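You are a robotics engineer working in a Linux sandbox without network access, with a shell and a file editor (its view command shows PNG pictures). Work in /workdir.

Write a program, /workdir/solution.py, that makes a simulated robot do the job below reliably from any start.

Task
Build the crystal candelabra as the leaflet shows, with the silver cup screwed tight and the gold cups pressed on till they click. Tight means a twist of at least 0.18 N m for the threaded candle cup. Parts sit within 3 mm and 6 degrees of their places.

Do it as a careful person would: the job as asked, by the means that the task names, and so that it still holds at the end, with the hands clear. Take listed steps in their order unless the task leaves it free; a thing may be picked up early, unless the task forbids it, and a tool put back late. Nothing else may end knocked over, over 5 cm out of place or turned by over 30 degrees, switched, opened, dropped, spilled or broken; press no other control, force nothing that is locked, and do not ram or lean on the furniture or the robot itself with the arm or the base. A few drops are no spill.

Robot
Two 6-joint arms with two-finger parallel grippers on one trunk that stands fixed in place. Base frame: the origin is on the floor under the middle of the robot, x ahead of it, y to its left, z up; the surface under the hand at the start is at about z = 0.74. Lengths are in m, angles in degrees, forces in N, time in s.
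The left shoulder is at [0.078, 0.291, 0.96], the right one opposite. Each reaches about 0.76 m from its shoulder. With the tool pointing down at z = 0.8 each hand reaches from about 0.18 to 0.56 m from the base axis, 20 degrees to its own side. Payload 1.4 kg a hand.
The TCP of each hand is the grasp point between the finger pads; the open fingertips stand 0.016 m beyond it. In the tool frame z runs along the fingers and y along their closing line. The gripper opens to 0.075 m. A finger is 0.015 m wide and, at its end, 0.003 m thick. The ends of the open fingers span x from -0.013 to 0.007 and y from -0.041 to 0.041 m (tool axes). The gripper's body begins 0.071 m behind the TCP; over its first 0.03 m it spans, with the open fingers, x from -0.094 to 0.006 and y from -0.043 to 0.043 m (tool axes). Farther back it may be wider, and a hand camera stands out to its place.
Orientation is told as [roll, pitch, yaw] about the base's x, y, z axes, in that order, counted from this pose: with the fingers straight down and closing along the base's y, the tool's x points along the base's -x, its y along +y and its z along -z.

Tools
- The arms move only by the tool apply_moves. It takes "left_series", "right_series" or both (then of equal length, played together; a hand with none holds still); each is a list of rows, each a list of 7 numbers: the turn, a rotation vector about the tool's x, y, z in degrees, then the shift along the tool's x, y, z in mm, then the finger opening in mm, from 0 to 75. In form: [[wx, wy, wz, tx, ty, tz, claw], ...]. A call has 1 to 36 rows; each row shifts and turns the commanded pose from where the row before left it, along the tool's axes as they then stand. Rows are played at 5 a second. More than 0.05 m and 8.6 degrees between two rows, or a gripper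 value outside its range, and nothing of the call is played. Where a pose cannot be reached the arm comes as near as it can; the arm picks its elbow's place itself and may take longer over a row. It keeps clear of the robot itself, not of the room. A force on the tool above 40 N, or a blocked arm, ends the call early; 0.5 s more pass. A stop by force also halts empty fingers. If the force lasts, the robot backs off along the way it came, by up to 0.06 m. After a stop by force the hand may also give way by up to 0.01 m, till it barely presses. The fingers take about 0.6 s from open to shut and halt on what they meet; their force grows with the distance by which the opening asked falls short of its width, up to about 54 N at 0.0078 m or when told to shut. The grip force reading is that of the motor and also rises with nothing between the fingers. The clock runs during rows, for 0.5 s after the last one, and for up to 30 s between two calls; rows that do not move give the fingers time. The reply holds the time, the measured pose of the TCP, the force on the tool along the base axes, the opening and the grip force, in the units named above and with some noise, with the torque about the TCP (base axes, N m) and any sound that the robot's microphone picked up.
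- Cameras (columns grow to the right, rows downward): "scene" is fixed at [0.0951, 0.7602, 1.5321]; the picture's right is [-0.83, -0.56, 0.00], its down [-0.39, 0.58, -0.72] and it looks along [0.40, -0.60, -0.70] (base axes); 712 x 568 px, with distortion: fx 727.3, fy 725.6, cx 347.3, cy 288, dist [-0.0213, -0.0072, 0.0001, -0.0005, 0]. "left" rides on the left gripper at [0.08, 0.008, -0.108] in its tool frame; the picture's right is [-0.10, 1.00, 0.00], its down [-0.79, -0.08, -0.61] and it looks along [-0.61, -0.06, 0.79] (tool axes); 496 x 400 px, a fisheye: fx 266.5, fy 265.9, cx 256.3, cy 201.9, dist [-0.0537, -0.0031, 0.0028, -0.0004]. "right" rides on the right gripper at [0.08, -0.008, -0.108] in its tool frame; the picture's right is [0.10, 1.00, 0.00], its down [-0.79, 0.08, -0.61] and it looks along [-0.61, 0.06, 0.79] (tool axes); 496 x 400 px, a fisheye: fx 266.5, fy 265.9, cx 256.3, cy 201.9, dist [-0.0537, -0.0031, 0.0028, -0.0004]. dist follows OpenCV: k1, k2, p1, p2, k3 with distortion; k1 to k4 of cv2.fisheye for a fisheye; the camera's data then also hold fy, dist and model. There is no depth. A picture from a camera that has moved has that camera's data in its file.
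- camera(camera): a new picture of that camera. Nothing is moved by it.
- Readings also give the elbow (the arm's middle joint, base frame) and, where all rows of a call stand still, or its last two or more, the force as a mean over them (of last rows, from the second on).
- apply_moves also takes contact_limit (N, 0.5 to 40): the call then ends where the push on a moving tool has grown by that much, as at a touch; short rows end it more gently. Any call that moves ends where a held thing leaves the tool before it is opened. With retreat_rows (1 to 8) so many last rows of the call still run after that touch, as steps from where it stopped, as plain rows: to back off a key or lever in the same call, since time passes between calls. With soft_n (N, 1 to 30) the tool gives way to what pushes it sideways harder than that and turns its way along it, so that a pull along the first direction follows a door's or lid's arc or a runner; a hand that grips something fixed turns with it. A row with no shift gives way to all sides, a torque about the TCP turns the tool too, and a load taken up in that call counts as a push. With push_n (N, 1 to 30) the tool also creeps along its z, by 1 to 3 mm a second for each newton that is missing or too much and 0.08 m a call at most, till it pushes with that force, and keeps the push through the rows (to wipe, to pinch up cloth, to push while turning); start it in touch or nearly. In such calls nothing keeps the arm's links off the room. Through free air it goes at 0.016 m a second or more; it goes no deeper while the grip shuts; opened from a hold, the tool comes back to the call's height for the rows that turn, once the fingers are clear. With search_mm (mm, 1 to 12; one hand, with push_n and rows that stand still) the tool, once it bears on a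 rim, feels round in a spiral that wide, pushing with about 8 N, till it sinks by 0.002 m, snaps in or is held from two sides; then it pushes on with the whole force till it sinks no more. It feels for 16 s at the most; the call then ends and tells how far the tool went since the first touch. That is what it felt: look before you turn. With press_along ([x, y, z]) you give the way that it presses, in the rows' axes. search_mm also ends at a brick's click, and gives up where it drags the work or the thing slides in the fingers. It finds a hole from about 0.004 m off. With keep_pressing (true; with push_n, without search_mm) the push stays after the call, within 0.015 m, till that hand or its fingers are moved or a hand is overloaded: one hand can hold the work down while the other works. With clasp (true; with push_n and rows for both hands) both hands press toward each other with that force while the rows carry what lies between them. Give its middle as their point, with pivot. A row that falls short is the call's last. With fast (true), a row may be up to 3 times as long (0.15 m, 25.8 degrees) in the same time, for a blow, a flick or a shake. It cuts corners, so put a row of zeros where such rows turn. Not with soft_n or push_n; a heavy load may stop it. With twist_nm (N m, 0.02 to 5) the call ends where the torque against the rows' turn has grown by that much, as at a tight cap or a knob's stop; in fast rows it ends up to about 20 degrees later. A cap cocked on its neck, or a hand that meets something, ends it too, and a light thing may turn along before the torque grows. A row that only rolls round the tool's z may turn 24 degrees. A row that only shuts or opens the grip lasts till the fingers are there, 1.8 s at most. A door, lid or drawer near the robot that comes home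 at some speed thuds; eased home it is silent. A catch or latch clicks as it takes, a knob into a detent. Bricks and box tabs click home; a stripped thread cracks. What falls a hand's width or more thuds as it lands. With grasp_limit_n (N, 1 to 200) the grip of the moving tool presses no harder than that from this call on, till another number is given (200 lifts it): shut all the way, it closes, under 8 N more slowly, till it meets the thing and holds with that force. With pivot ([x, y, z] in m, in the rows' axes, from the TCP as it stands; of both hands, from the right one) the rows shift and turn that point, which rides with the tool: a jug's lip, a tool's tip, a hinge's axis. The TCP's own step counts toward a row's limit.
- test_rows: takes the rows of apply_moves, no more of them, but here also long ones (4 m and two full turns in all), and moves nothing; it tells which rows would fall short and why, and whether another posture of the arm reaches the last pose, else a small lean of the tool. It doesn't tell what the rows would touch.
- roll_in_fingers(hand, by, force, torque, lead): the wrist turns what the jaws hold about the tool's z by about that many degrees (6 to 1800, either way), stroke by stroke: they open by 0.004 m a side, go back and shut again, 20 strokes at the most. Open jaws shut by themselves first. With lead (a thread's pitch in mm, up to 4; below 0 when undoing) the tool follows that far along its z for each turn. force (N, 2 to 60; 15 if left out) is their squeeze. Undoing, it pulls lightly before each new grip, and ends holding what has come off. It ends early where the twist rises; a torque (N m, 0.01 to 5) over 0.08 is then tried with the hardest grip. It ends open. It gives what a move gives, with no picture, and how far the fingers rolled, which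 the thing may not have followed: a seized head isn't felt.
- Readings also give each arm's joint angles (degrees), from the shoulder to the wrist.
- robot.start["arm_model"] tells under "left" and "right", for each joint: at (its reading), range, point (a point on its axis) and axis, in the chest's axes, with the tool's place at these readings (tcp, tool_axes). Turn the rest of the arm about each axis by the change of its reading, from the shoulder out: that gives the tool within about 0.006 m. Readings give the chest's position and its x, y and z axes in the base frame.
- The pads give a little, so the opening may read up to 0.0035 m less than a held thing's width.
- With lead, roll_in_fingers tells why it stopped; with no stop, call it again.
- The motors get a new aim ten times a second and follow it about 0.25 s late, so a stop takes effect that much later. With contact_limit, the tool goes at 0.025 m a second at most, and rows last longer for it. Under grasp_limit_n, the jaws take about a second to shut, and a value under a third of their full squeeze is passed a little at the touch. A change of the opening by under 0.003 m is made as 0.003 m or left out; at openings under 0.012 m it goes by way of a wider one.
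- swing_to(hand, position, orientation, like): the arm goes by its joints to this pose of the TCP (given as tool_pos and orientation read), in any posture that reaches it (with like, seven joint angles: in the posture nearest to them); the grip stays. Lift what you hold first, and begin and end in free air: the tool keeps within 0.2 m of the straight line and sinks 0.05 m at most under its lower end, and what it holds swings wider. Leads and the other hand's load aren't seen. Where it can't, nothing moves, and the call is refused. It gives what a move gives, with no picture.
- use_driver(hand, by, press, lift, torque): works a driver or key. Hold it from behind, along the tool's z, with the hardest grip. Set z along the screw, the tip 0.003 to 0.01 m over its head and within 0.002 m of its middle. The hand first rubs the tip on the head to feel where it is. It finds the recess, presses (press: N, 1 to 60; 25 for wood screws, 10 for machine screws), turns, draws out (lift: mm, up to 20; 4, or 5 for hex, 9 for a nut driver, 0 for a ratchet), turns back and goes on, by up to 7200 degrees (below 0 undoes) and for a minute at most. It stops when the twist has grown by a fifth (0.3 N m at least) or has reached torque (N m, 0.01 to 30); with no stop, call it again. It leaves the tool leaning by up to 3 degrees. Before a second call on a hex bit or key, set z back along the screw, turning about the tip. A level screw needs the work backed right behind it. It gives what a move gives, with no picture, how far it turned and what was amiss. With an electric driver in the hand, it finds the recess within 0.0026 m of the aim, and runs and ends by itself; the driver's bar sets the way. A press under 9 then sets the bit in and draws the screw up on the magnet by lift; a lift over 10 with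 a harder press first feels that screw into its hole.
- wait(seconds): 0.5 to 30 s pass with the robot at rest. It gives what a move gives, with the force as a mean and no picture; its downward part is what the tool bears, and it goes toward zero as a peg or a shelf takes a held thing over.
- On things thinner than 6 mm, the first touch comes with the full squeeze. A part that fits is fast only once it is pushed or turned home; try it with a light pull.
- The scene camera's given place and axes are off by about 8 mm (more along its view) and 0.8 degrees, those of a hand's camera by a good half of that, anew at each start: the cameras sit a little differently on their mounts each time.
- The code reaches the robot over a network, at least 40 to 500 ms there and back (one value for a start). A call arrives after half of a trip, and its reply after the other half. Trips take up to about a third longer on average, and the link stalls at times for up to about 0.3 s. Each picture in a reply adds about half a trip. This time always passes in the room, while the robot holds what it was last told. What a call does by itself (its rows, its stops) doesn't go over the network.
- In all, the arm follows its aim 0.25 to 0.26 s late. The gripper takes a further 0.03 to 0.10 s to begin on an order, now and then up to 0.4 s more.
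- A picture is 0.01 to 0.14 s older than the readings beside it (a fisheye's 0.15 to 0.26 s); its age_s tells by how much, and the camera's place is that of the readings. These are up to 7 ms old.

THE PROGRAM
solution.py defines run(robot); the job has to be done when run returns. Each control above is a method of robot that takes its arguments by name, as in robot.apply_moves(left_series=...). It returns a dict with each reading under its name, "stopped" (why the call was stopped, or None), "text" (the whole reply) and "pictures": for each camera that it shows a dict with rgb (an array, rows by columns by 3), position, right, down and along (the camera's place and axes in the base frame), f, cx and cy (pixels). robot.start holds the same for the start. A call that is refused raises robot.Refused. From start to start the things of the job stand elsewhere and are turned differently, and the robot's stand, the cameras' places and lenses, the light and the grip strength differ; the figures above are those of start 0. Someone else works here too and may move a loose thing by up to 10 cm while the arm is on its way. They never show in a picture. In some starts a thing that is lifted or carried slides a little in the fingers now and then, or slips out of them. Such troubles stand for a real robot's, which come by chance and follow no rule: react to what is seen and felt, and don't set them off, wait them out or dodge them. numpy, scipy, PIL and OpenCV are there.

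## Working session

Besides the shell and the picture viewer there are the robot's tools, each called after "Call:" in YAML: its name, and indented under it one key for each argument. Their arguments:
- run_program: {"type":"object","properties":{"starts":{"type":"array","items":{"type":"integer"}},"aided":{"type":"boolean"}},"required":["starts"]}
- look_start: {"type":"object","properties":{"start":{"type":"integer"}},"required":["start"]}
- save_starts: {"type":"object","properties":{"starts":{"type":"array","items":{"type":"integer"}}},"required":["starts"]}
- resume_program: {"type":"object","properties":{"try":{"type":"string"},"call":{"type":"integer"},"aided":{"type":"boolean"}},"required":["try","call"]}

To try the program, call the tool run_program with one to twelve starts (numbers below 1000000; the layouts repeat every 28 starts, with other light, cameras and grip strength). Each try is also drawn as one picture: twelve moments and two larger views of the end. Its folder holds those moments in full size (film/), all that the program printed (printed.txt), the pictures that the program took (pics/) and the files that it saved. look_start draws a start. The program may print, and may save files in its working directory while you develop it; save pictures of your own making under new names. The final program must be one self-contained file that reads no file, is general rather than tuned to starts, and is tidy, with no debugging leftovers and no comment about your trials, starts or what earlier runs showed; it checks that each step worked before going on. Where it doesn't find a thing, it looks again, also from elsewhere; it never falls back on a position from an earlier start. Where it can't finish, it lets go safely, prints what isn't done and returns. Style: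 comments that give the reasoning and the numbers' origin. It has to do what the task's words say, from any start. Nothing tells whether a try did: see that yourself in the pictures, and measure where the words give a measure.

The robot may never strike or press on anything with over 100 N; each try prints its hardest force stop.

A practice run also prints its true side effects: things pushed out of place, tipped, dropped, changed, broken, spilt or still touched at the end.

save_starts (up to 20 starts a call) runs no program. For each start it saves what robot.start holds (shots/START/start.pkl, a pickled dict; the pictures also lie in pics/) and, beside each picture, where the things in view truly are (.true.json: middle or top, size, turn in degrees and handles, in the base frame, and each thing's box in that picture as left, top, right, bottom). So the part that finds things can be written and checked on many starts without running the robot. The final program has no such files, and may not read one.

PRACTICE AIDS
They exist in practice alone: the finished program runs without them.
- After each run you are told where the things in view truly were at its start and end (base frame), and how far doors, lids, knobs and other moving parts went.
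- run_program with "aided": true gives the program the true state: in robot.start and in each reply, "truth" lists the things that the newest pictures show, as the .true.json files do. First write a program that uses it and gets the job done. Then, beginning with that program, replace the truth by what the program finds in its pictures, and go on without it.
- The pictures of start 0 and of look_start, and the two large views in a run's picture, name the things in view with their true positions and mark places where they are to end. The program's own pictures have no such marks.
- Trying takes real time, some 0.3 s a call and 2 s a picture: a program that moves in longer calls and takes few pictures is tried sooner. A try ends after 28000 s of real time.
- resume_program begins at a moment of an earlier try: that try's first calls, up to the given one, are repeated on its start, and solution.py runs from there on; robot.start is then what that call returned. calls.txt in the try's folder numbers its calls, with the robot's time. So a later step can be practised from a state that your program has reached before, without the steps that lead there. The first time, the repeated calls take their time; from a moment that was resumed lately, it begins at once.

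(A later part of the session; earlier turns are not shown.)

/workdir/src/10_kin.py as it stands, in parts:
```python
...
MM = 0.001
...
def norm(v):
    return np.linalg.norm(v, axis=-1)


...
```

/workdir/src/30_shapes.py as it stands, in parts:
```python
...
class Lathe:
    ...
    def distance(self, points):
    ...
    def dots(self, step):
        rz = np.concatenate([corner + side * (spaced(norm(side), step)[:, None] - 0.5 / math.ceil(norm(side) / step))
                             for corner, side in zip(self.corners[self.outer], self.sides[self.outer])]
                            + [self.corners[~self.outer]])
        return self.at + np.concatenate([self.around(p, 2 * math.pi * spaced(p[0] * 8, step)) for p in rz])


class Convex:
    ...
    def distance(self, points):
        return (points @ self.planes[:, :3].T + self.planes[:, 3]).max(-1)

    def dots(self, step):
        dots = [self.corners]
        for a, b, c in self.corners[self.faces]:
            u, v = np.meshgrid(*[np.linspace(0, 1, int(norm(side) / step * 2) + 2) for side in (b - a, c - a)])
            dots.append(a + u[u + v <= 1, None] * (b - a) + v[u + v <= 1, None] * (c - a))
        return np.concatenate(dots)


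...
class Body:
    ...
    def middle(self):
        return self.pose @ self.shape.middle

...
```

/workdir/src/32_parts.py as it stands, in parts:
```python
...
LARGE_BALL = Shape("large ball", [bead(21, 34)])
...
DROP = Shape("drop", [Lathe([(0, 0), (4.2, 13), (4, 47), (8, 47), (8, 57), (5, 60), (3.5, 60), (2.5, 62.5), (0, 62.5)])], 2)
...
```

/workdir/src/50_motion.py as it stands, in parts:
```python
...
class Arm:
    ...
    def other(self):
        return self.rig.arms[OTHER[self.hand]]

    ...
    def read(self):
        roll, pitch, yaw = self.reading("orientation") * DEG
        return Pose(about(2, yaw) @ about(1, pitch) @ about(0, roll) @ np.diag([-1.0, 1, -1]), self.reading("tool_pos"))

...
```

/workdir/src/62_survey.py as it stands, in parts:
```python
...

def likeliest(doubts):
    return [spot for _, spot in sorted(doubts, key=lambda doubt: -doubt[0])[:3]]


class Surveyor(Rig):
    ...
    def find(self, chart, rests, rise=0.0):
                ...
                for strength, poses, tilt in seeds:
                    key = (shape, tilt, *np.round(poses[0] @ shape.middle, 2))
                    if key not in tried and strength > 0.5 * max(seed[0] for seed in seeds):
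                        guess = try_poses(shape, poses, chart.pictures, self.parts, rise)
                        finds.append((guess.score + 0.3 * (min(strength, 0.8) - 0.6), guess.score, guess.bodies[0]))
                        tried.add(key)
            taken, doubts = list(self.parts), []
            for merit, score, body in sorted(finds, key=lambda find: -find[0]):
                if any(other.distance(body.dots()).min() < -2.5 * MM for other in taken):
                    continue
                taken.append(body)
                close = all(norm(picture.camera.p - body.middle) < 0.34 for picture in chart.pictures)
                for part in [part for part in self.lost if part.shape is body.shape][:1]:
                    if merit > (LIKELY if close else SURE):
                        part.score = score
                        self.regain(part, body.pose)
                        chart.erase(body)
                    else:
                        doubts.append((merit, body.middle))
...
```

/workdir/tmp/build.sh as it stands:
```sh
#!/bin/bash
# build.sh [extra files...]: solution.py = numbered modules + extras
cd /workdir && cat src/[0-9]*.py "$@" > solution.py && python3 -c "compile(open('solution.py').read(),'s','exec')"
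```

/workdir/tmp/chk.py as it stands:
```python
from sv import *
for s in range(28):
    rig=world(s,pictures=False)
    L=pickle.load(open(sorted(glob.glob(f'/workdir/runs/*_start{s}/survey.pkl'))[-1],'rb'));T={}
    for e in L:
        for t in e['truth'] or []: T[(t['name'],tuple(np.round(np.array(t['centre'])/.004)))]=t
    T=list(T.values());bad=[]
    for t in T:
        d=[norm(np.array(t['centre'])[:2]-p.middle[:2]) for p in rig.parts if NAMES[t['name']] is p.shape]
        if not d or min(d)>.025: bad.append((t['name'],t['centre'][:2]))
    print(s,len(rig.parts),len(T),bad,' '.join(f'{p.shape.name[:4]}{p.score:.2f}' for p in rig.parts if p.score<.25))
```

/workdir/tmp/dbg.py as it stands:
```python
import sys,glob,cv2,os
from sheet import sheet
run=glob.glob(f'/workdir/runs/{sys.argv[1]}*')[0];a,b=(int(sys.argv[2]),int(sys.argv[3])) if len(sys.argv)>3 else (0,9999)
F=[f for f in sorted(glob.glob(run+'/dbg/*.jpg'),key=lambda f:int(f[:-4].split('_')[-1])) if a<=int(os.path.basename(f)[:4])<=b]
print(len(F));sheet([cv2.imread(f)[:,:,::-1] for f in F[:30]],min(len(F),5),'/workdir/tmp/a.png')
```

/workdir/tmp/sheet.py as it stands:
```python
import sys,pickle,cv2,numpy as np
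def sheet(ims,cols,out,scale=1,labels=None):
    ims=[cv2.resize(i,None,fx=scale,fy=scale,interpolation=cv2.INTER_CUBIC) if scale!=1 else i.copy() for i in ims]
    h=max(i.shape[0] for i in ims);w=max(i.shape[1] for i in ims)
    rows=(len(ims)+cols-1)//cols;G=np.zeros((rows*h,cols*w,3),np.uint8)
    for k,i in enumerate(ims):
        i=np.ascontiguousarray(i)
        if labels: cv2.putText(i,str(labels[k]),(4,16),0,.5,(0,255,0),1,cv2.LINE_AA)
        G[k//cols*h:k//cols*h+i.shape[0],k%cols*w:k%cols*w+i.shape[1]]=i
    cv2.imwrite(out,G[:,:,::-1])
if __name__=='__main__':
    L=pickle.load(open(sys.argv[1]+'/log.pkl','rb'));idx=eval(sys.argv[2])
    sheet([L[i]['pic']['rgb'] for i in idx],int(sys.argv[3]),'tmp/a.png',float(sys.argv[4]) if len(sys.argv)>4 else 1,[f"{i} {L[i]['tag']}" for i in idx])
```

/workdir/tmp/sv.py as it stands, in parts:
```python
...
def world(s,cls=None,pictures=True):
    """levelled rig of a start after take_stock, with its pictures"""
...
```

```bash
cd /workdir/tmp; sleep 100; export OMP_NUM_THREADS=1 OPENBLAS_NUM_THREADS=1; cat s0.log s1.log | grep -c start; python3 chk.py; grep -h "^start" s0.log | cut -c1-40 | head -3
```

```text
28
0 21 17 [('crystal drop', [0.505, 0.294]), ('crystal drop', [0.727, 0.462])] 
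1 21 16 [('crystal drop', [0.618, 0.47])] 
2 21 18 [('crystal drop', [0.679, 0.487])] 
3 21 17 [('candelabra foot', [0.536, 0.137]), ('crystal drop', [0.599, 0.437]), ('crystal drop', [0.5, 0.442])] 
4 21 16 [('crystal drop', [0.628, 0.255]), ('crystal drop', [0.592, 0.149])] 
5 21 16 [('crystal drop', [0.612, 0.293])] 
6 21 16 [('crystal drop', [0.538, 0.347])] 
7 21 18 [('candelabra foot', [0.455, 0.094])] 
8 21 16 [('large crystal ball', [0.67, 0.268]), ('crystal drop', [0.587, 0.192])] 
9 21 16 [('crystal drop', [0.55, 0.208])] 
10 21 16 [('crystal drop', [0.299, -0.021])] silv0.21
11 21 17 [('crystal drop', [0.636, 0.415])] 
12 21 16 [('crystal drop', [0.728, 0.402])] 
13 21 16 [('crystal drop', [0.433, 0.226])] 
14 21 17 [('crystal drop', [0.619, 0.365])] silv0.24
15 21 16 [('crystal drop', [0.523, 0.182]), ('crystal drop', [0.698, 0.281])] 
16 21 16 [('crystal drop', [0.631, -0.055])] silv0.25
17 21 16 [('crystal drop', [0.456, 0.267])] 
18 21 16 [('crystal drop', [0.563, 0.124])] silv0.24
19 21 17 [('crystal drop', [0.493, 0.339]), ('crystal drop', [0.524, 0.156])] 
20 21 16 [('crystal drop', [0.492, 0.223])] drop0.25
21 21 17 [('crystal drop', [0.579, 0.029]), ('crystal drop', [0.454, 0.345])] 
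22 21 16 [('crystal drop', [0.665, 0.301])] 
23 21 16 [('crystal drop', [0.671, 0.268])] 
24 20 16 [('crystal drop', [0.637, 0.101])] 
25 21 17 [('crystal drop', [0.549, 0.315])] drop0.24
26 21 17 [('crystal drop', [0.593, 0.312])] 
27 21 17 [('crystal drop', [0.453, 0.284])] 
start 0 21 matched 17 t 46 shift [ 3.88 
start 2 21 matched 18 t 46 shift [ 1.77 
start 4 21 matched 16 t 42 shift [13.05 
```

```bash
cd /workdir/tmp; export OMP_NUM_THREADS=1 OPENBLAS_NUM_THREADS=1; sed -i 's/bad.append((t\[.name.\],t\[.centre.\]\[:2\]))/bad.append((t["name"],t["centre"][:2],round(min(d,default=9),3)))/; s/min(d)>.025/min(d)>.02/' chk.py; python3 chk.py | grep -v '\[\] $' | cut -c1-200 | head -12; python3 - <<'E'
from sv import *
for s in (0,8):
    rig=world(s,pictures=False);print([(p.shape.name[:4],p.middle[:2].round(3).tolist()) for p in rig.parts if p.shape in (DROP,LARGE_BALL)])
E
```

```text
0 21 17 [('crystal drop', [0.505, 0.294], np.float64(0.196)), ('crystal drop', [0.727, 0.462], np.float64(0.1))] 
1 21 16 [('crystal drop', [0.618, 0.47], np.float64(0.08))] 
2 21 18 [('crystal drop', [0.679, 0.487], np.float64(0.256))] 
3 21 17 [('candelabra foot', [0.536, 0.137], np.float64(0.044)), ('crystal drop', [0.599, 0.437], np.float64(0.14)), ('crystal drop', [0.5, 0.442], np.float64(0.063))] 
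4 21 16 [('crystal drop', [0.628, 0.255], np.float64(0.24)), ('crystal drop', [0.592, 0.149], np.float64(0.142))] 
5 21 16 [('crystal drop', [0.612, 0.293], np.float64(0.132))] 
6 21 16 [('crystal drop', [0.538, 0.347], np.float64(0.145))] 
7 21 18 [('candelabra foot', [0.455, 0.094], np.float64(0.07))] 
8 21 16 [('large crystal ball', [0.67, 0.268], np.float64(0.511)), ('crystal drop', [0.587, 0.192], np.float64(0.081))] 
9 21 16 [('crystal drop', [0.55, 0.208], np.float64(0.089))] 
10 21 16 [('crystal drop', [0.299, -0.021], np.float64(0.428))] silv0.21
11 21 17 [('crystal drop', [0.636, 0.415], np.float64(0.261))] 
[('larg', [0.488, -0.078]), ('larg', [0.559, 0.473]), ('drop', [0.452, 0.04]), ('drop', [0.452, 0.04]), ('drop', [0.628, 0.446]), ('drop', [0.628, 0.446])]
[('larg', [0.354, -0.133]), ('larg', [0.354, -0.133]), ('drop', [0.327, 0.057]), ('drop', [0.63, 0.374]), ('drop', [0.591, 0.111]), ('drop', [0.591, 0.111])]
```

```bash
cd /workdir; python3 - <<'E'
p='src/62_survey.py';s=open(p).read()
s=s.replace('''                if any(other.distance(body.dots()).min() < -2.5 * MM for other in taken):
                    continue
''','''                if any(overlap(body, other) for other in taken):
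                    continue
''')
s=s.replace('''def likeliest(doubts):''','''def overlap(a, b):
    return norm(a.middle - b.middle) < 10 * MM or b.distance(a.dots()).min() < -2.5 * MM


def likeliest(doubts):''')
open(p,'w').write(s)
E
tmp/build.sh src/x_dev.py
```

```text
(no output)
```

Call:
run_program:
  starts: [0]

```text
start 0: the program ran to its end; ended at 2009 s after 1000 calls; force stops 0; side effects: none; picture: runs/036_start0/film.png
truly, at the start (base frame, m): candelabra foot middle [0.593, 0.098, 0.825], turned 177.0 degrees; large crystal ball middle [0.558, 0.48, 0.757], turned 179.0 degrees; spacer ring middle [0.503, -0.009, 0.747], turned 154.0 degrees; large crystal ball middle [0.494, -0.072, 0.757], turned -54.0 degrees; cross arm middle [0.375, 0.275, 0.761], turned -90.0 degrees; small crystal ball middle [0.494, 0.473, 0.755], turned 12.0 degrees; drip dish middle [0.405, -0.082, 0.746], turned 130.0 degrees; drip dish middle [0.264, -0.048, 0.746], turned -59.0 degrees; drip dish middle [0.314, -0.134, 0.746], turned -173.0 degrees; taper candle middle [0.579, -0.202, 0.798], turned -92.0 degrees; taper candle middle [0.577, -0.263, 0.798], turned -92.0 degrees; taper candle middle [0.574, -0.325, 0.798], turned -92.0 degrees; crystal drop middle [0.505, 0.294, 0.746], turned -125.0 degrees; crystal drop middle [0.456, 0.045, 0.746], turned 74.0 degrees; crystal drop middle [0.727, 0.462, 0.746], turned -122.0 degrees; crystal drop middle [0.627, 0.453, 0.746], turned 91.0 degrees
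truly, at the end (base frame, m): candelabra foot middle [0.315, 0.065, 0.825], turned 134.0 degrees; large crystal ball middle [0.315, 0.064, 0.783], turned 119.0 degrees; spacer ring middle [0.315, 0.064, 0.807], turned 177.0 degrees; large crystal ball middle [0.315, 0.065, 0.831], turned -55.0 degrees; cross arm middle [0.315, 0.065, 0.869], turned -90.0 degrees; small crystal ball middle [0.315, 0.064, 0.879], turned -49.0 degrees; drip dish middle [0.316, 0.064, 0.9], turned 168.0 degrees; drip dish middle [0.315, -0.056, 0.882], turned 82.0 degrees; drip dish middle [0.314, 0.184, 0.882], turned -165.0 degrees; taper candle middle [0.579, -0.202, 0.798], turned -92.0 degrees; taper candle middle [0.577, -0.263, 0.798], turned -92.0 degrees; taper candle middle [0.574, -0.325, 0.798], turned -92.0 degrees; crystal drop middle [0.375, 0.065, 0.841], turned 154.0 degrees; crystal drop middle [0.315, 0.124, 0.841], turned 127.0 degrees; crystal drop middle [0.255, 0.065, 0.841], turned 145.0 degrees; threaded candle cup middle [0.441, -0.282, 0.754], turned -45.0 degrees
0.  0. -1.] 0.23
   fit@[962, 964, 966] drip dish s=0.00 n=3 d=[ 0. -0.  0.] r=[0. 0. 0.]
[966] still lost ['drip dish']
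[966] LOOKNEAR [ 0.58 -0.16  0.74] ['drip dish']
   fit@[969, 971, 973] candle block s=0.66 n=1728 d=[-0.03 -0.25  0.  ] r=[0.   0.   0.05]
   fit@[969, 971, 973] gold cup s=0.52 n=431 d=[ 0.96 -1.31  0.  ] r=[ 0.    0.   -0.95]
[973] regain drip dish [ 0.22 -0.58  0.75] [ 0.  0. -1.] 0.23
   fit@[969, 971, 973] drip dish s=0.00 n=0 d=[0. 0. 0.] r=[0. 0. 0.]
[973] still lost ['drip dish']
[973] LOOKNEAR [ 0.57 -0.38  0.74] ['drip dish']
   fit@[976, 978, 980] candle block s=0.65 n=1992 d=[0.56 0.76 0.  ] r=[0.   0.   0.18]
[980] regain drip dish [ 0.22 -0.58  0.75] [ 0.  0. -1.] 0.23
   fit@[976, 978, 980] drip dish s=0.13 n=236 d=[-3.93  0.69  0.  ] r=[0. 0. 0.]
[980] still lost []
Trouble: no drip dish is to be found.
[980] RECOVER
[980] TAKE drip dish at [ 0.22 -0.58] right cost 1.3 pitch None z8 spot [-0.4  12.69] lean 13 lift 0.7
   fit@[982] drip dish s=0.05 n=345 d=[-11.45  -0.34   0.  ] r=[0. 0. 0.]
Trouble: the drip dish is no longer where it was.
[982] RECOVER
[982] LOOKNEAR [ 0.22 -0.58  0.75] ['drip dish']
[988] regain drip dish [ 0.22 -0.58  0.75] [ 0.  0. -1.] 0.23
   fit@[984, 986, 988] drip dish s=0.06 n=1081 d=[-3.32  8.52  0.  ] r=[0. 0. 0.]
[988] still lost []
[988] TAKE drip dish at [ 0.21 -0.57] right cost 1.3 pitch None z7 spot [ 1.5  12.53] lean 16 lift 0.7
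   fit@[990] drip dish s=0.08 n=345 d=[-4.42 -0.58  0.  ] r=[0. 0. 0.]
   fit@[992] drip dish s=0.06 n=457 d=[-7.43 -2.67  0.  ] r=[0. 0. 0.]
Trouble: the drip dish does not lie quite as was thought.
[992] RECOVER
[992] TAKE drip dish at [ 0.2  -0.58] right cost 1.6 pitch None z7 spot [ 2.13 13.32] lean 18 lift 0.6
   fit@[994] drip dish s=0.09 n=348 d=[ 1.8 -0.6  0. ] r=[0. 0. 0.]
   fit@[996] drip dish s=0.07 n=457 d=[-1.91  1.66  0.  ] r=[0. 0. 0.]
[1000] closed False 0.0 lag [0.52 0.62 1.13]
Trouble: the fingers shut to 0.0 mm on the drip dish.
Traceback (most recent call last):
  File "solution.py", line 2566, in run
    while len(b.build)<len(STEPS): b.do_step()
                                   ~~~~~~~~~^^
  File "solution.py", line 2537, in g
    r=f(self,*a,**k)
  File "solution.py", line 2437, in do_step
    part = self.insist(self.install, Seat(shape, self.build[host], place, top))
  File "solution.py", line 2430, in insist
    raise Trouble(f"{tries} tries have failed")
<run_path>.Trouble: 7 tries have failed
END step 12 calls 1000 t 2008.5 cpu 271
```

```bash
cd /workdir/runs/036_start0; grep -v "fit@" printed.txt | cut -c1-170 | head -230
```

```text
[0] LOOKROUND []
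== checkpoint 00 at call 79 t=129.7
found empt0.59 cand0.81 cand0.54 cand0.60 cand0.61 foot0.55 cros0.52 drip0.58 drip0.55 drip0.53 smal0.48 spac0.50 larg0.41 larg0.35 gold0.38 drop0.36 gold0.38 drop0.30 dr
##### 0 foot
[79] TAKE foot at [0.6  0.09] left cost 0.1 pitch 36 z138 spot [-2.  1.] lean 36 lift 0.0
[86] closed True 7.5 lag [-1.45  0.98 -0.54]
[88] SETDOWN foot
[94] set down [0.3  0.08 0.89]
== checkpoint 01 at call 95 t=186.7
##### 1 large ball
[95] TAKE large ball at [0.57 0.47] left cost 0.2 pitch 30 z17 spot [0. 6.] lean 30 lift 0.0
[102] closed True 41.1 lag [-1.2  -0.77 -1.67]
[106] line_up left [0. 0. 0.]
[113] lined [-0.52  0.25  3.15] tilt 0.1
[114] lower 6.2 short 1.0 lag [ 0.07 -0.82 -1.01] z 167.5
[115] lower 6.0 short -0.1 lag [ 0.48 -1.16 -0.9 ] z 161.4
[116] lower 40.0 short 0.8 lag [ 0.31 -0.56 -1.68] z 122.2
[117] lower 35.7 short -0.6 lag [-0.12 -0.52 -1.01] z 85.9
[121] SITS large ball [-0.46  0.61  0.02] 0.6
== checkpoint 02 at call 121 t=230.3
##### 2 spacer ring
[121] TAKE spacer ring at [ 0.51 -0.02] left cost 0.7 pitch 30 z8 spot [ 3.  11.5] lean 30 lift 0.0
Trouble: the spacer ring is no longer where it was.
[126] RECOVER
[126] LOOKNEAR [ 0.51 -0.02  0.75] ['spacer ring']
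[133] regain spacer ring [0.42 0.02 0.75] [0. 0. 1.] 0.37
[133] still lost []
[133] TAKE spacer ring at [0.42 0.02] right cost 0.7 pitch 30 z8 spot [ 3.  11.5] lean 30 lift 0.0
[140] closed True 27.2 lag [-0.09  0.01 -0.42]
[144] line_up right [0. 0. 0.]
[152] lined [0.2  0.05 2.69] tilt 0.1
[153] lower 5.7 short -0.1 lag [-0.91 -0.47 -0.97] z 166.1
[154] lower 4.9 short -0.5 lag [-0.51 -0.36 -0.44] z 160.7
[155] lower 40.0 short 1.0 lag [-0.73 -0.21 -1.48] z 121.8
[156] lower 34.5 short -0.3 lag [-1.15 -0.37 -1.19] z 87.0
[160] SITS spacer ring [-0.24 -0.63  0.04] 1.1
== checkpoint 03 at call 160 t=301.5
##### 3 large ball
[160] TAKE large ball at [ 0.5  -0.08] left cost 0.2 pitch 30 z17 spot [0. 6.] lean 30 lift 0.0
[168] closed True 41.1 lag [1.24 0.96 1.35]
[172] line_up left [0. 0. 0.]
[181] lined [-0.92  0.13  1.67] tilt 0.2
[182] lower 4.7 short 0.4 lag [-0.47  0.24 -0.97] z 166.6
[183] lower 5.4 short 0.4 lag [-0.95  0.02 -1.39] z 161.6
[184] lower 40.0 short 0.1 lag [-1.12  1.01 -1.47] z 121.7
[185] lower 38.4 short -0.9 lag [-1.71  0.94 -0.52] z 82.4
[189] SITS large ball [-0.68  0.87 -0.09] 0.6
== checkpoint 04 at call 189 t=351.0
##### 4 cross arm
[189] TAKE cross arm at [0.38 0.27] left cost 0.9 pitch 30 z8 spot [ 3.  11.5] lean 30 lift 0.0
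[196] closed True 10.9 lag [ 1.3  -0.49  0.5 ]
[201] line_up left [0. 0. 0.]
[206] lined [0.01 0.08 6.06] tilt 0.6
[207] lower 9.1 short 0.1 lag [ 0.56  0.47 -1.26] z 166.3
[208] lower 5.1 short 0.4 lag [ 0.9  -0.08 -1.69] z 161.6
[209] lower 40.0 short -0.3 lag [ 0.09  0.04 -1.38] z 121.2
[210] lower 6.5 short 0.5 lag [ 0.7   0.32 -1.84] z 115.2
[215] SITS cross arm [-0.9   0.75 -0.2 ] 0.3
== checkpoint 05 at call 215 t=391.9
##### 5 drop
[215] TAKE drop at [0.51 0.29] left cost 2.0 pitch -36 z52 spot [ 3.  11.5] lean 49 lift 0.0
[226] closed True 14.6 lag [0.06 0.23 0.18]
[230] line_up left [0. 0. 0.]
[236] lined [-0.4  -0.63  2.13] tilt 0.3
[237] lower 5.1 short -0.7 lag [1.47 0.37 0.48] z 111.8
[238] lower 4.3 short 1.0 lag [ 1.71  0.22 -0.56] z 108.4
[239] lower 21.6 short -0.3 lag [ 1.52  0.02 -0.21] z 86.5
[243] SITS drop [ 0.76 -0.21 -0.17] 0.6
== checkpoint 06 at call 243 t=437.7
##### 6 drop
[243] TAKE drop at [0.46 0.04] right cost 2.8 pitch 84 z52 spot [ 3. 13.] lean 10 lift 0.0
[252] closed True 15.0 lag [ 0.22  0.9  -0.2 ]
[256] line_up right [0. 0. 0.]
[261] lined [-0.74 -0.62  7.93] tilt 0.5
[262] lower 10.9 short -1.7 lag [ 0.28  1.36 -0.38] z 111.7
[263] lower 3.3 short 0.2 lag [ 0.31  0.75 -0.55] z 108.6
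[264] lower 36.1 short 0.9 lag [ 0.57  0.72 -1.52] z 73.4
[268] SITS drop [ 0.23 -0.42  0.43] 0.3
== checkpoint 07 at call 268 t=482.3
##### 7 drop
[268] TAKE drop at [0.64 0.45] left cost 1.1 pitch None z53 spot [ 2.8  10.53] lean 47 lift 1.4
[276] closed True 16.7 lag [-1.13  0.81 -0.31]
[277] SETDOWN drop
[283] set down [0.46 0.36 0.79]
[283] LOOKNEAR [0.46 0.36 0.75] ['drop']
[290] regain drop [0.47 0.35 0.75] [0.87 0.48 0.1 ] 0.35
[290] still lost []
[290] TAKE drop at [0.47 0.35] left cost 1.2 pitch 84 z52 spot [1.  9.5] lean 0 lift 0.0
[297] closed True 14.6 lag [-0.55  0.45 -0.72]
[301] line_up left [0. 0. 0.]
[306] lined [-0.56  0.3   5.68] tilt 0.7
[307] lower 8.7 short -0.6 lag [-1.37  1.13 -0.9 ] z 112.6
[308] lower 4.4 short 0.1 lag [-0.86  0.93 -1.01] z 108.3
[309] lower 32.1 short 0.6 lag [-0.77  1.57 -1.65] z 76.8
[313] SITS drop [ 0.14 -1.46  0.21] 0.5
== checkpoint 08 at call 313 t=572.4
##### 8 drop
[313] TAKE drop at [0.74 0.45] left cost 1.2 pitch None z53 spot [ 2.23 11.62] lean 50 lift 1.6
[323] closed True 16.7 lag [0.26 0.96 1.57]
[324] SETDOWN drop
[330] set down [0.41 0.35 0.78]
[330] LOOKNEAR [0.46 0.36 0.75] ['drop']
[336] regain drop [0.46 0.35 0.75] [-0.96  0.28  0.1 ] 0.29
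[336] still lost []
[336] TAKE drop at [0.46 0.35] left cost 1.7 pitch -36 z52 spot [ 3.  11.5] lean 49 lift 0.0
[344] closed True 14.6 lag [-0.24  0.77 -0.5 ]
[348] line_up left [0. 0. 0.]
[353] lined [-0.39  0.88  5.69] tilt 0.4
[354] lower 8.7 short 0.4 lag [-0.55 -0.   -1.  ] z 113.4
[355] lower 5.4 short -0.1 lag [-0.55  0.45 -0.91] z 107.9
[356] lower 15.0 short 0.7 lag [-0.21  0.33 -1.64] z 93.6
[360] SITS drop [-0.03  0.03 -0.67] 0.1
== checkpoint 09 at call 360 t=667.6
##### 9 small ball
[360] TAKE small ball at [0.51 0.46] left cost 0.2 pitch 30 z15 spot [0. 6.] lean 30 lift 0.0
[368] closed True 34.7 lag [-0.43  1.18 -0.28]
[372] line_up left [0. 0. 0.]
[380] lined [ 0.32 -0.11  2.2 ] tilt 0.1
[381] lower 5.2 short -0.0 lag [-0.99  0.11 -0.98] z 166.2
[382] lower 5.0 short -0.5 lag [-1.06 -0.02 -0.47] z 160.7
[383] lower 36.5 short 1.4 lag [-1.08  0.9  -1.94] z 125.6
[387] SITS small ball [-0.06  0.25 -0.19] 0.7
== checkpoint 10 at call 387 t=715.2
##### 10 drip dish
[387] TAKE drip dish at [ 0.41 -0.09] right cost 0.7 pitch 24 z8 spot [ 3.  11.5] lean 24 lift 0.0
[395] closed True 52.0 lag [ 0.75  0.96 -0.69]
[399] line_up right [0. 0. 0.]
[405] lined [-0.06 -0.09  4.28] tilt 0.0
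[406] lower 7.3 short 1.1 lag [1.22 0.15 0.27] z 167.8
[407] lower 6.1 short 0.5 lag [ 0.79  0.06 -0.27] z 162.2
[408] lower 7.5 short 0.5 lag [ 0.74 -0.23 -0.79] z 155.1
[412] SITS drip dish [0.33 0.05 0.3 ] 0.7
== checkpoint 11 at call 412 t=755.5
##### 11 drip dish
[412] TAKE drip dish at [ 0.32 -0.14] right cost 0.8 pitch 36 z8 spot [ 3.  11.5] lean 36 lift 0.0
[420] closed True 51.3 lag [ 0.01  0.14 -0.73]
[425] line_up right [0. 0. 0.]
[434] lined [1.56 0.5  3.8 ] tilt 0.5
[435] lower 6.8 short 1.9 lag [ 0.74  0.86 -1.73] z 147.5
[436] lower 6.9 short 1.3 lag [ 0.6  -0.01 -3.06] z 141.8
[437] lower 6.3 short -1.0 lag [ 0.47 -0.09 -2.05] z 134.5
[441] SITS drip dish [-0.53 -0.35  0.8 ] 0.7
== checkpoint 12 at call 441 t=799.2
##### 12 drip dish
[441] TAKE drip dish at [ 0.27 -0.05] left cost 3.4 pitch -12 z8 spot [ 3.  11.5] lean 12 lift 0.0
[447] closed True 52.0 lag [ 1.39 -0.11 -2.12]
[451] line_up left [0. 0. 0.]
[460] lined [-0.25 -0.56  2.41] tilt 0.3
[461] lower 5.4 short 0.8 lag [ 1.74  0.43 -0.57] z 145.1
[462] lower 5.8 short 1.5 lag [ 1.58  0.18 -2.08] z 140.8
[463] lower 6.5 short -0.1 lag [ 1.41  0.12 -2.01] z 134.2
[467] NOTSEATED drip dish [ 0.31 -1.75  2.66] 1.0
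Trouble: the drip dish does not show in its place.
[467] RECOVER
[467] LOOKNEAR [ 0.32 -0.06  0.88] ['drip dish']
[474] regain drip dish [ 0.27 -0.05  0.75] [0. 0. 1.] 0.53
[474] still lost ['drip dish']
[474] LOOKNEAR [ 0.27 -0.05  0.75] ['drip dish']
[480] regain drip dish [ 0.27 -0.05  0.75] [0. 0. 1.] 0.53
[480] still lost ['drip dish']
[480] LOOKROUND ['drip dish']
[555] LOOKNEAR [ 0.36 -0.7   0.75] ['drip dish']
[561] regain drip dish [ 0.27 -0.05  0.75] [0. 0. 1.] 0.53
[561] still lost ['drip dish']
[561] LOOKNEAR [ 0.39 -0.69  0.75] ['drip dish']
[567] regain drip dish [ 0.27 -0.05  0.75] [0. 0. 1.] 0.53
[567] still lost ['drip dish']
[567] LOOKNEAR [ 0.68 -0.77  0.75] ['drip dish']
[573] regain drip dish [ 0.27 -0.05  0.75] [0. 0. 1.] 0.53
[573] still lost ['drip dish']
[573] LOOKNEAR [0.6  0.43 0.74] ['drip dish']
[580] regain drip dish [ 0.27 -0.05  0.75] [0. 0. 1.] 0.53
[580] still lost ['drip dish']
[580] LOOKNEAR [0.59 0.19 0.74] ['drip dish']
[586] regain drip dish [ 0.27 -0.05  0.75] [0. 0. 1.] 0.53
[586] still lost ['drip dish']
[586] LOOKNEAR [ 0.58 -0.16  0.74] ['drip dish']
[593] regain drip dish [ 0.27 -0.05  0.75] [0. 0. 1.] 0.53
[593] still lost ['drip dish']
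[593] LOOKNEAR [ 0.57 -0.38  0.74] ['drip dish']
[599] regain drip dish [ 0.27 -0.05  0.75] [0. 0. 1.] 0.53
[599] still lost ['drip dish']
[599] LOOKNEAR [0.4  0.06 0.74] ['drip dish']
[606] regain drip dish [ 0.27 -0.05  0.75] [0. 0. 1.] 0.53
[606] still lost ['drip dish']
[606] LOOKNEAR [0.24 0.06 0.74] ['drip dish']
[612] regain drip dish [ 0.27 -0.05  0.75] [0. 0. 1.] 0.53
[612] still lost ['drip dish']
[612] LOOKNEAR [ 0.27 -0.05  0.75] ['drip dish']
[620] regain drip dish [ 0.27 -0.05  0.75] [0. 0. 1.] 0.53
[620] still lost ['drip dish']
[620] LOOKROUND ['drip dish']
[695] LOOKNEAR [ 0.36 -0.7   0.75] ['drip dish']
[701] regain drip dish [ 0.27 -0.05  0.75] [0. 0. 1.] 0.53
[701] still lost ['drip dish']
[701] LOOKNEAR [ 0.38 -0.68  0.75] ['drip dish']
[707] regain drip dish [ 0.22 -0.58  0.75] [ 0.  0. -1.] 0.23
[707] still lost []
Trouble: no drip dish is to be found.
[707] RECOVER
[707] TAKE drip dish at [ 0.22 -0.58] right cost 1.3 pitch None z7 spot [ 2.31 12.67] lean 13 lift 0.7
Trouble: the drip dish is no longer where it was.
[709] RECOVER
[709] LOOKNEAR [ 0.22 -0.58  0.75] ['drip dish']
[715] regain drip dish [ 0.22 -0.58  0.75] [ 0.  0. -1.] 0.23
[715] still lost ['drip dish']
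[715] LOOKNEAR [ 0.22 -0.58  0.75] ['drip dish']
[721] regain drip dish [ 0.22 -0.58  0.75] [ 0.  0. -1.] 0.23
[721] still lost ['drip dish']
[721] LOOKROUND ['drip dish']
[796] LOOKNEAR [ 0.36 -0.7   0.75] ['drip dish']
[802] regain drip dish [ 0.22 -0.58  0.75] [ 0.  0. -1.] 0.23
[802] still lost ['drip dish']
[802] LOOKNEAR [ 0.38 -0.68  0.75] ['drip dish']
[808] regain drip dish [ 0.22 -0.58  0.75] [ 0.  0. -1.] 0.23
[808] still lost ['drip dish']
[808] LOOKNEAR [ 0.39 -0.69  0.75] ['drip dish']
[814] regain drip dish [ 0.22 -0.58  0.75] [ 0.  0. -1.] 0.23
[814] still lost ['drip dish']
[814] LOOKNEAR [0.6  0.43 0.74] ['drip dish']
[821] regain drip dish [ 0.22 -0.58  0.75] [ 0.  0. -1.] 0.23
[821] still lost ['drip dish']
[821] LOOKNEAR [0.59 0.19 0.74] ['drip dish']
[827] regain drip dish [ 0.22 -0.58  0.75] [ 0.  0. -1.] 0.23
[827] still lost ['drip dish']
[827] LOOKNEAR [ 0.58 -0.16  0.74] ['drip dish']
[834] regain drip dish [ 0.22 -0.58  0.75] [ 0.  0. -1.] 0.23
[834] still lost ['drip dish']
[834] LOOKNEAR [ 0.57 -0.39  0.74] ['drip dish']
[840] regain drip dish [ 0.22 -0.58  0.75] [ 0.  0. -1.] 0.23
```

View /workdir/runs/036_start0/film.png

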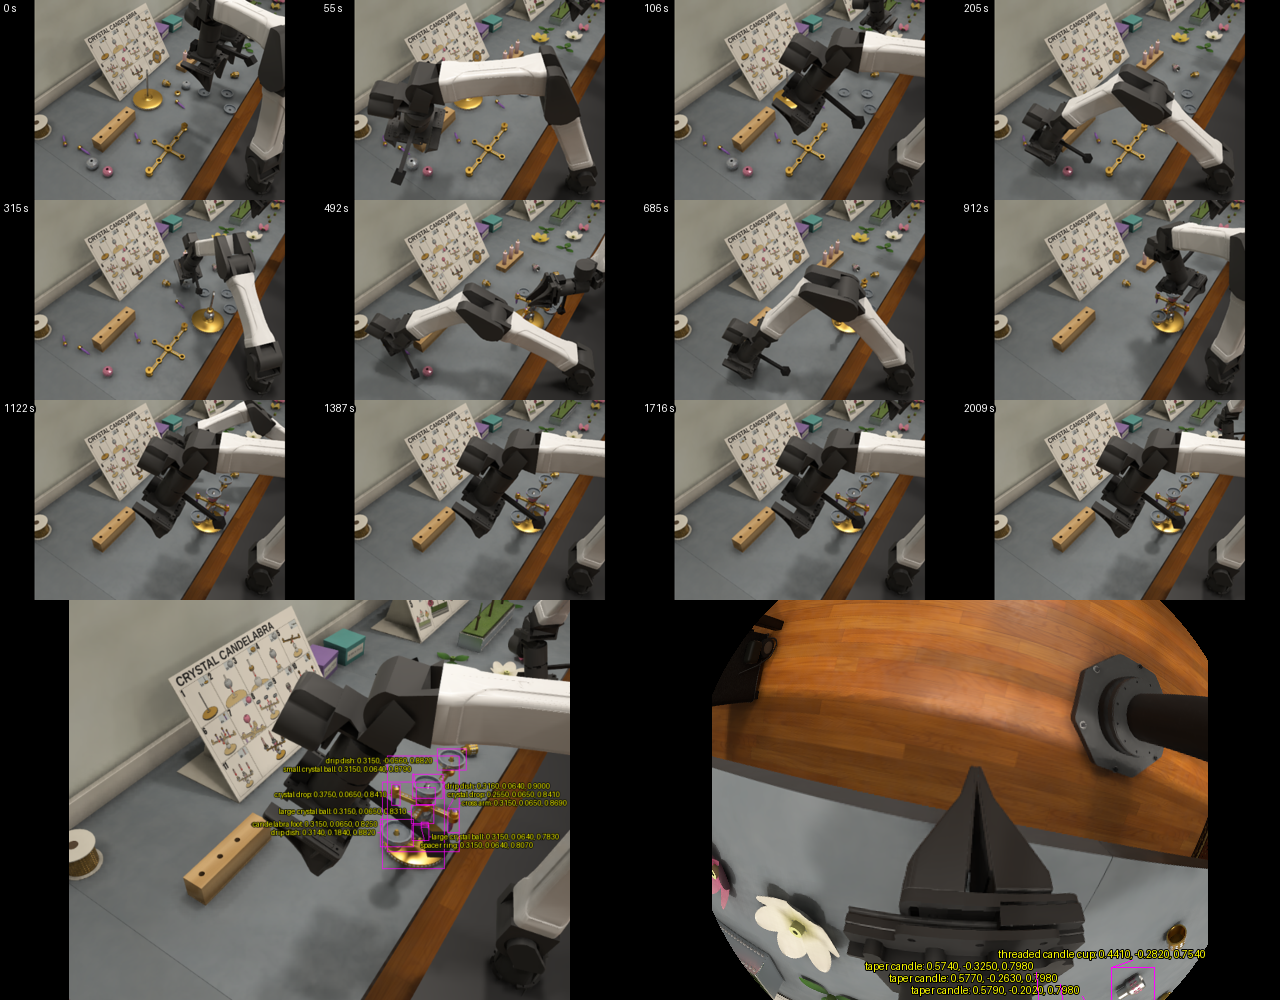

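```bash
cd /workdir/tmp; rm -f a.png; python3 dbg.py 036_start0 450 467; awk '/^##### 12/,/RECOVER/' ../runs/036_start0/printed.txt | cut -c1-260
```

```text
12
##### 12 drip dish
[441] TAKE drip dish at [ 0.27 -0.05] left cost 3.4 pitch -12 z8 spot [ 3.  11.5] lean 12 lift 0.0
   fit@[444] drip dish s=0.50 n=628 d=[2.33 0.57 0.  ] r=[0. 0. 0.]
[447] closed True 52.0 lag [ 1.39 -0.11 -2.12]
   fit@[449] drip dish s=0.43 n=657 d=[0.05 0.19 0.6 ] r=[-0.22 -0.43  0.01]
[451] line_up left [0. 0. 0.]
   fit@[452, 453] foot s=0.42 n=1033 d=[-0.29  0.61 -0.24] r=[0. 0. 0.]; cross arm s=0.38 n=2302 d=[-0.11 -0.3   0.08] r=[ 0.01  0.37 -0.28]
   fit@[452, 453] drip dish s=0.44 n=877 d=[0.28 0.31 0.2 ] r=[-0.17  0.38  0.01]
   fit@[452, 453] drip dish s=0.43 n=880 d=[-0.15  0.13  0.08] r=[-0.21 -0.01  0.02]; cross arm s=0.31 n=274 d=[ 0.14 -0.55 -0.02] r=[0. 0. 0.]
   fit@[455, 456] drip dish s=0.46 n=866 d=[ 0.73  0.24 -0.23] r=[-0.2   0.55 -0.03]; cross arm s=0.29 n=268 d=[-0.29 -0.24  0.25] r=[0. 0. 0.]
[460] lined [-0.25 -0.56  2.41] tilt 0.3
[461] lower 5.4 short 0.8 lag [ 1.74  0.43 -0.57] z 145.1
[462] lower 5.8 short 1.5 lag [ 1.58  0.18 -2.08] z 140.8
[463] lower 6.5 short -0.1 lag [ 1.41  0.12 -2.01] z 134.2
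   fit@[466, 467] foot s=0.45 n=886 d=[-0.2  -0.16  0.37] r=[0. 0. 0.]; cross arm s=0.38 n=2017 d=[-0.07 -0.21  0.08] r=[ 0.23 -0.39 -0.39]
   fit@[466, 467] drip dish s=0.47 n=1110 d=[ 0.35 -1.82  2.66] r=[0.68 0.42 0.  ]
[467] NOTSEATED drip dish [ 0.31 -1.75  2.66] 1.0
Trouble: the drip dish does not show in its place.
[467] RECOVER
```

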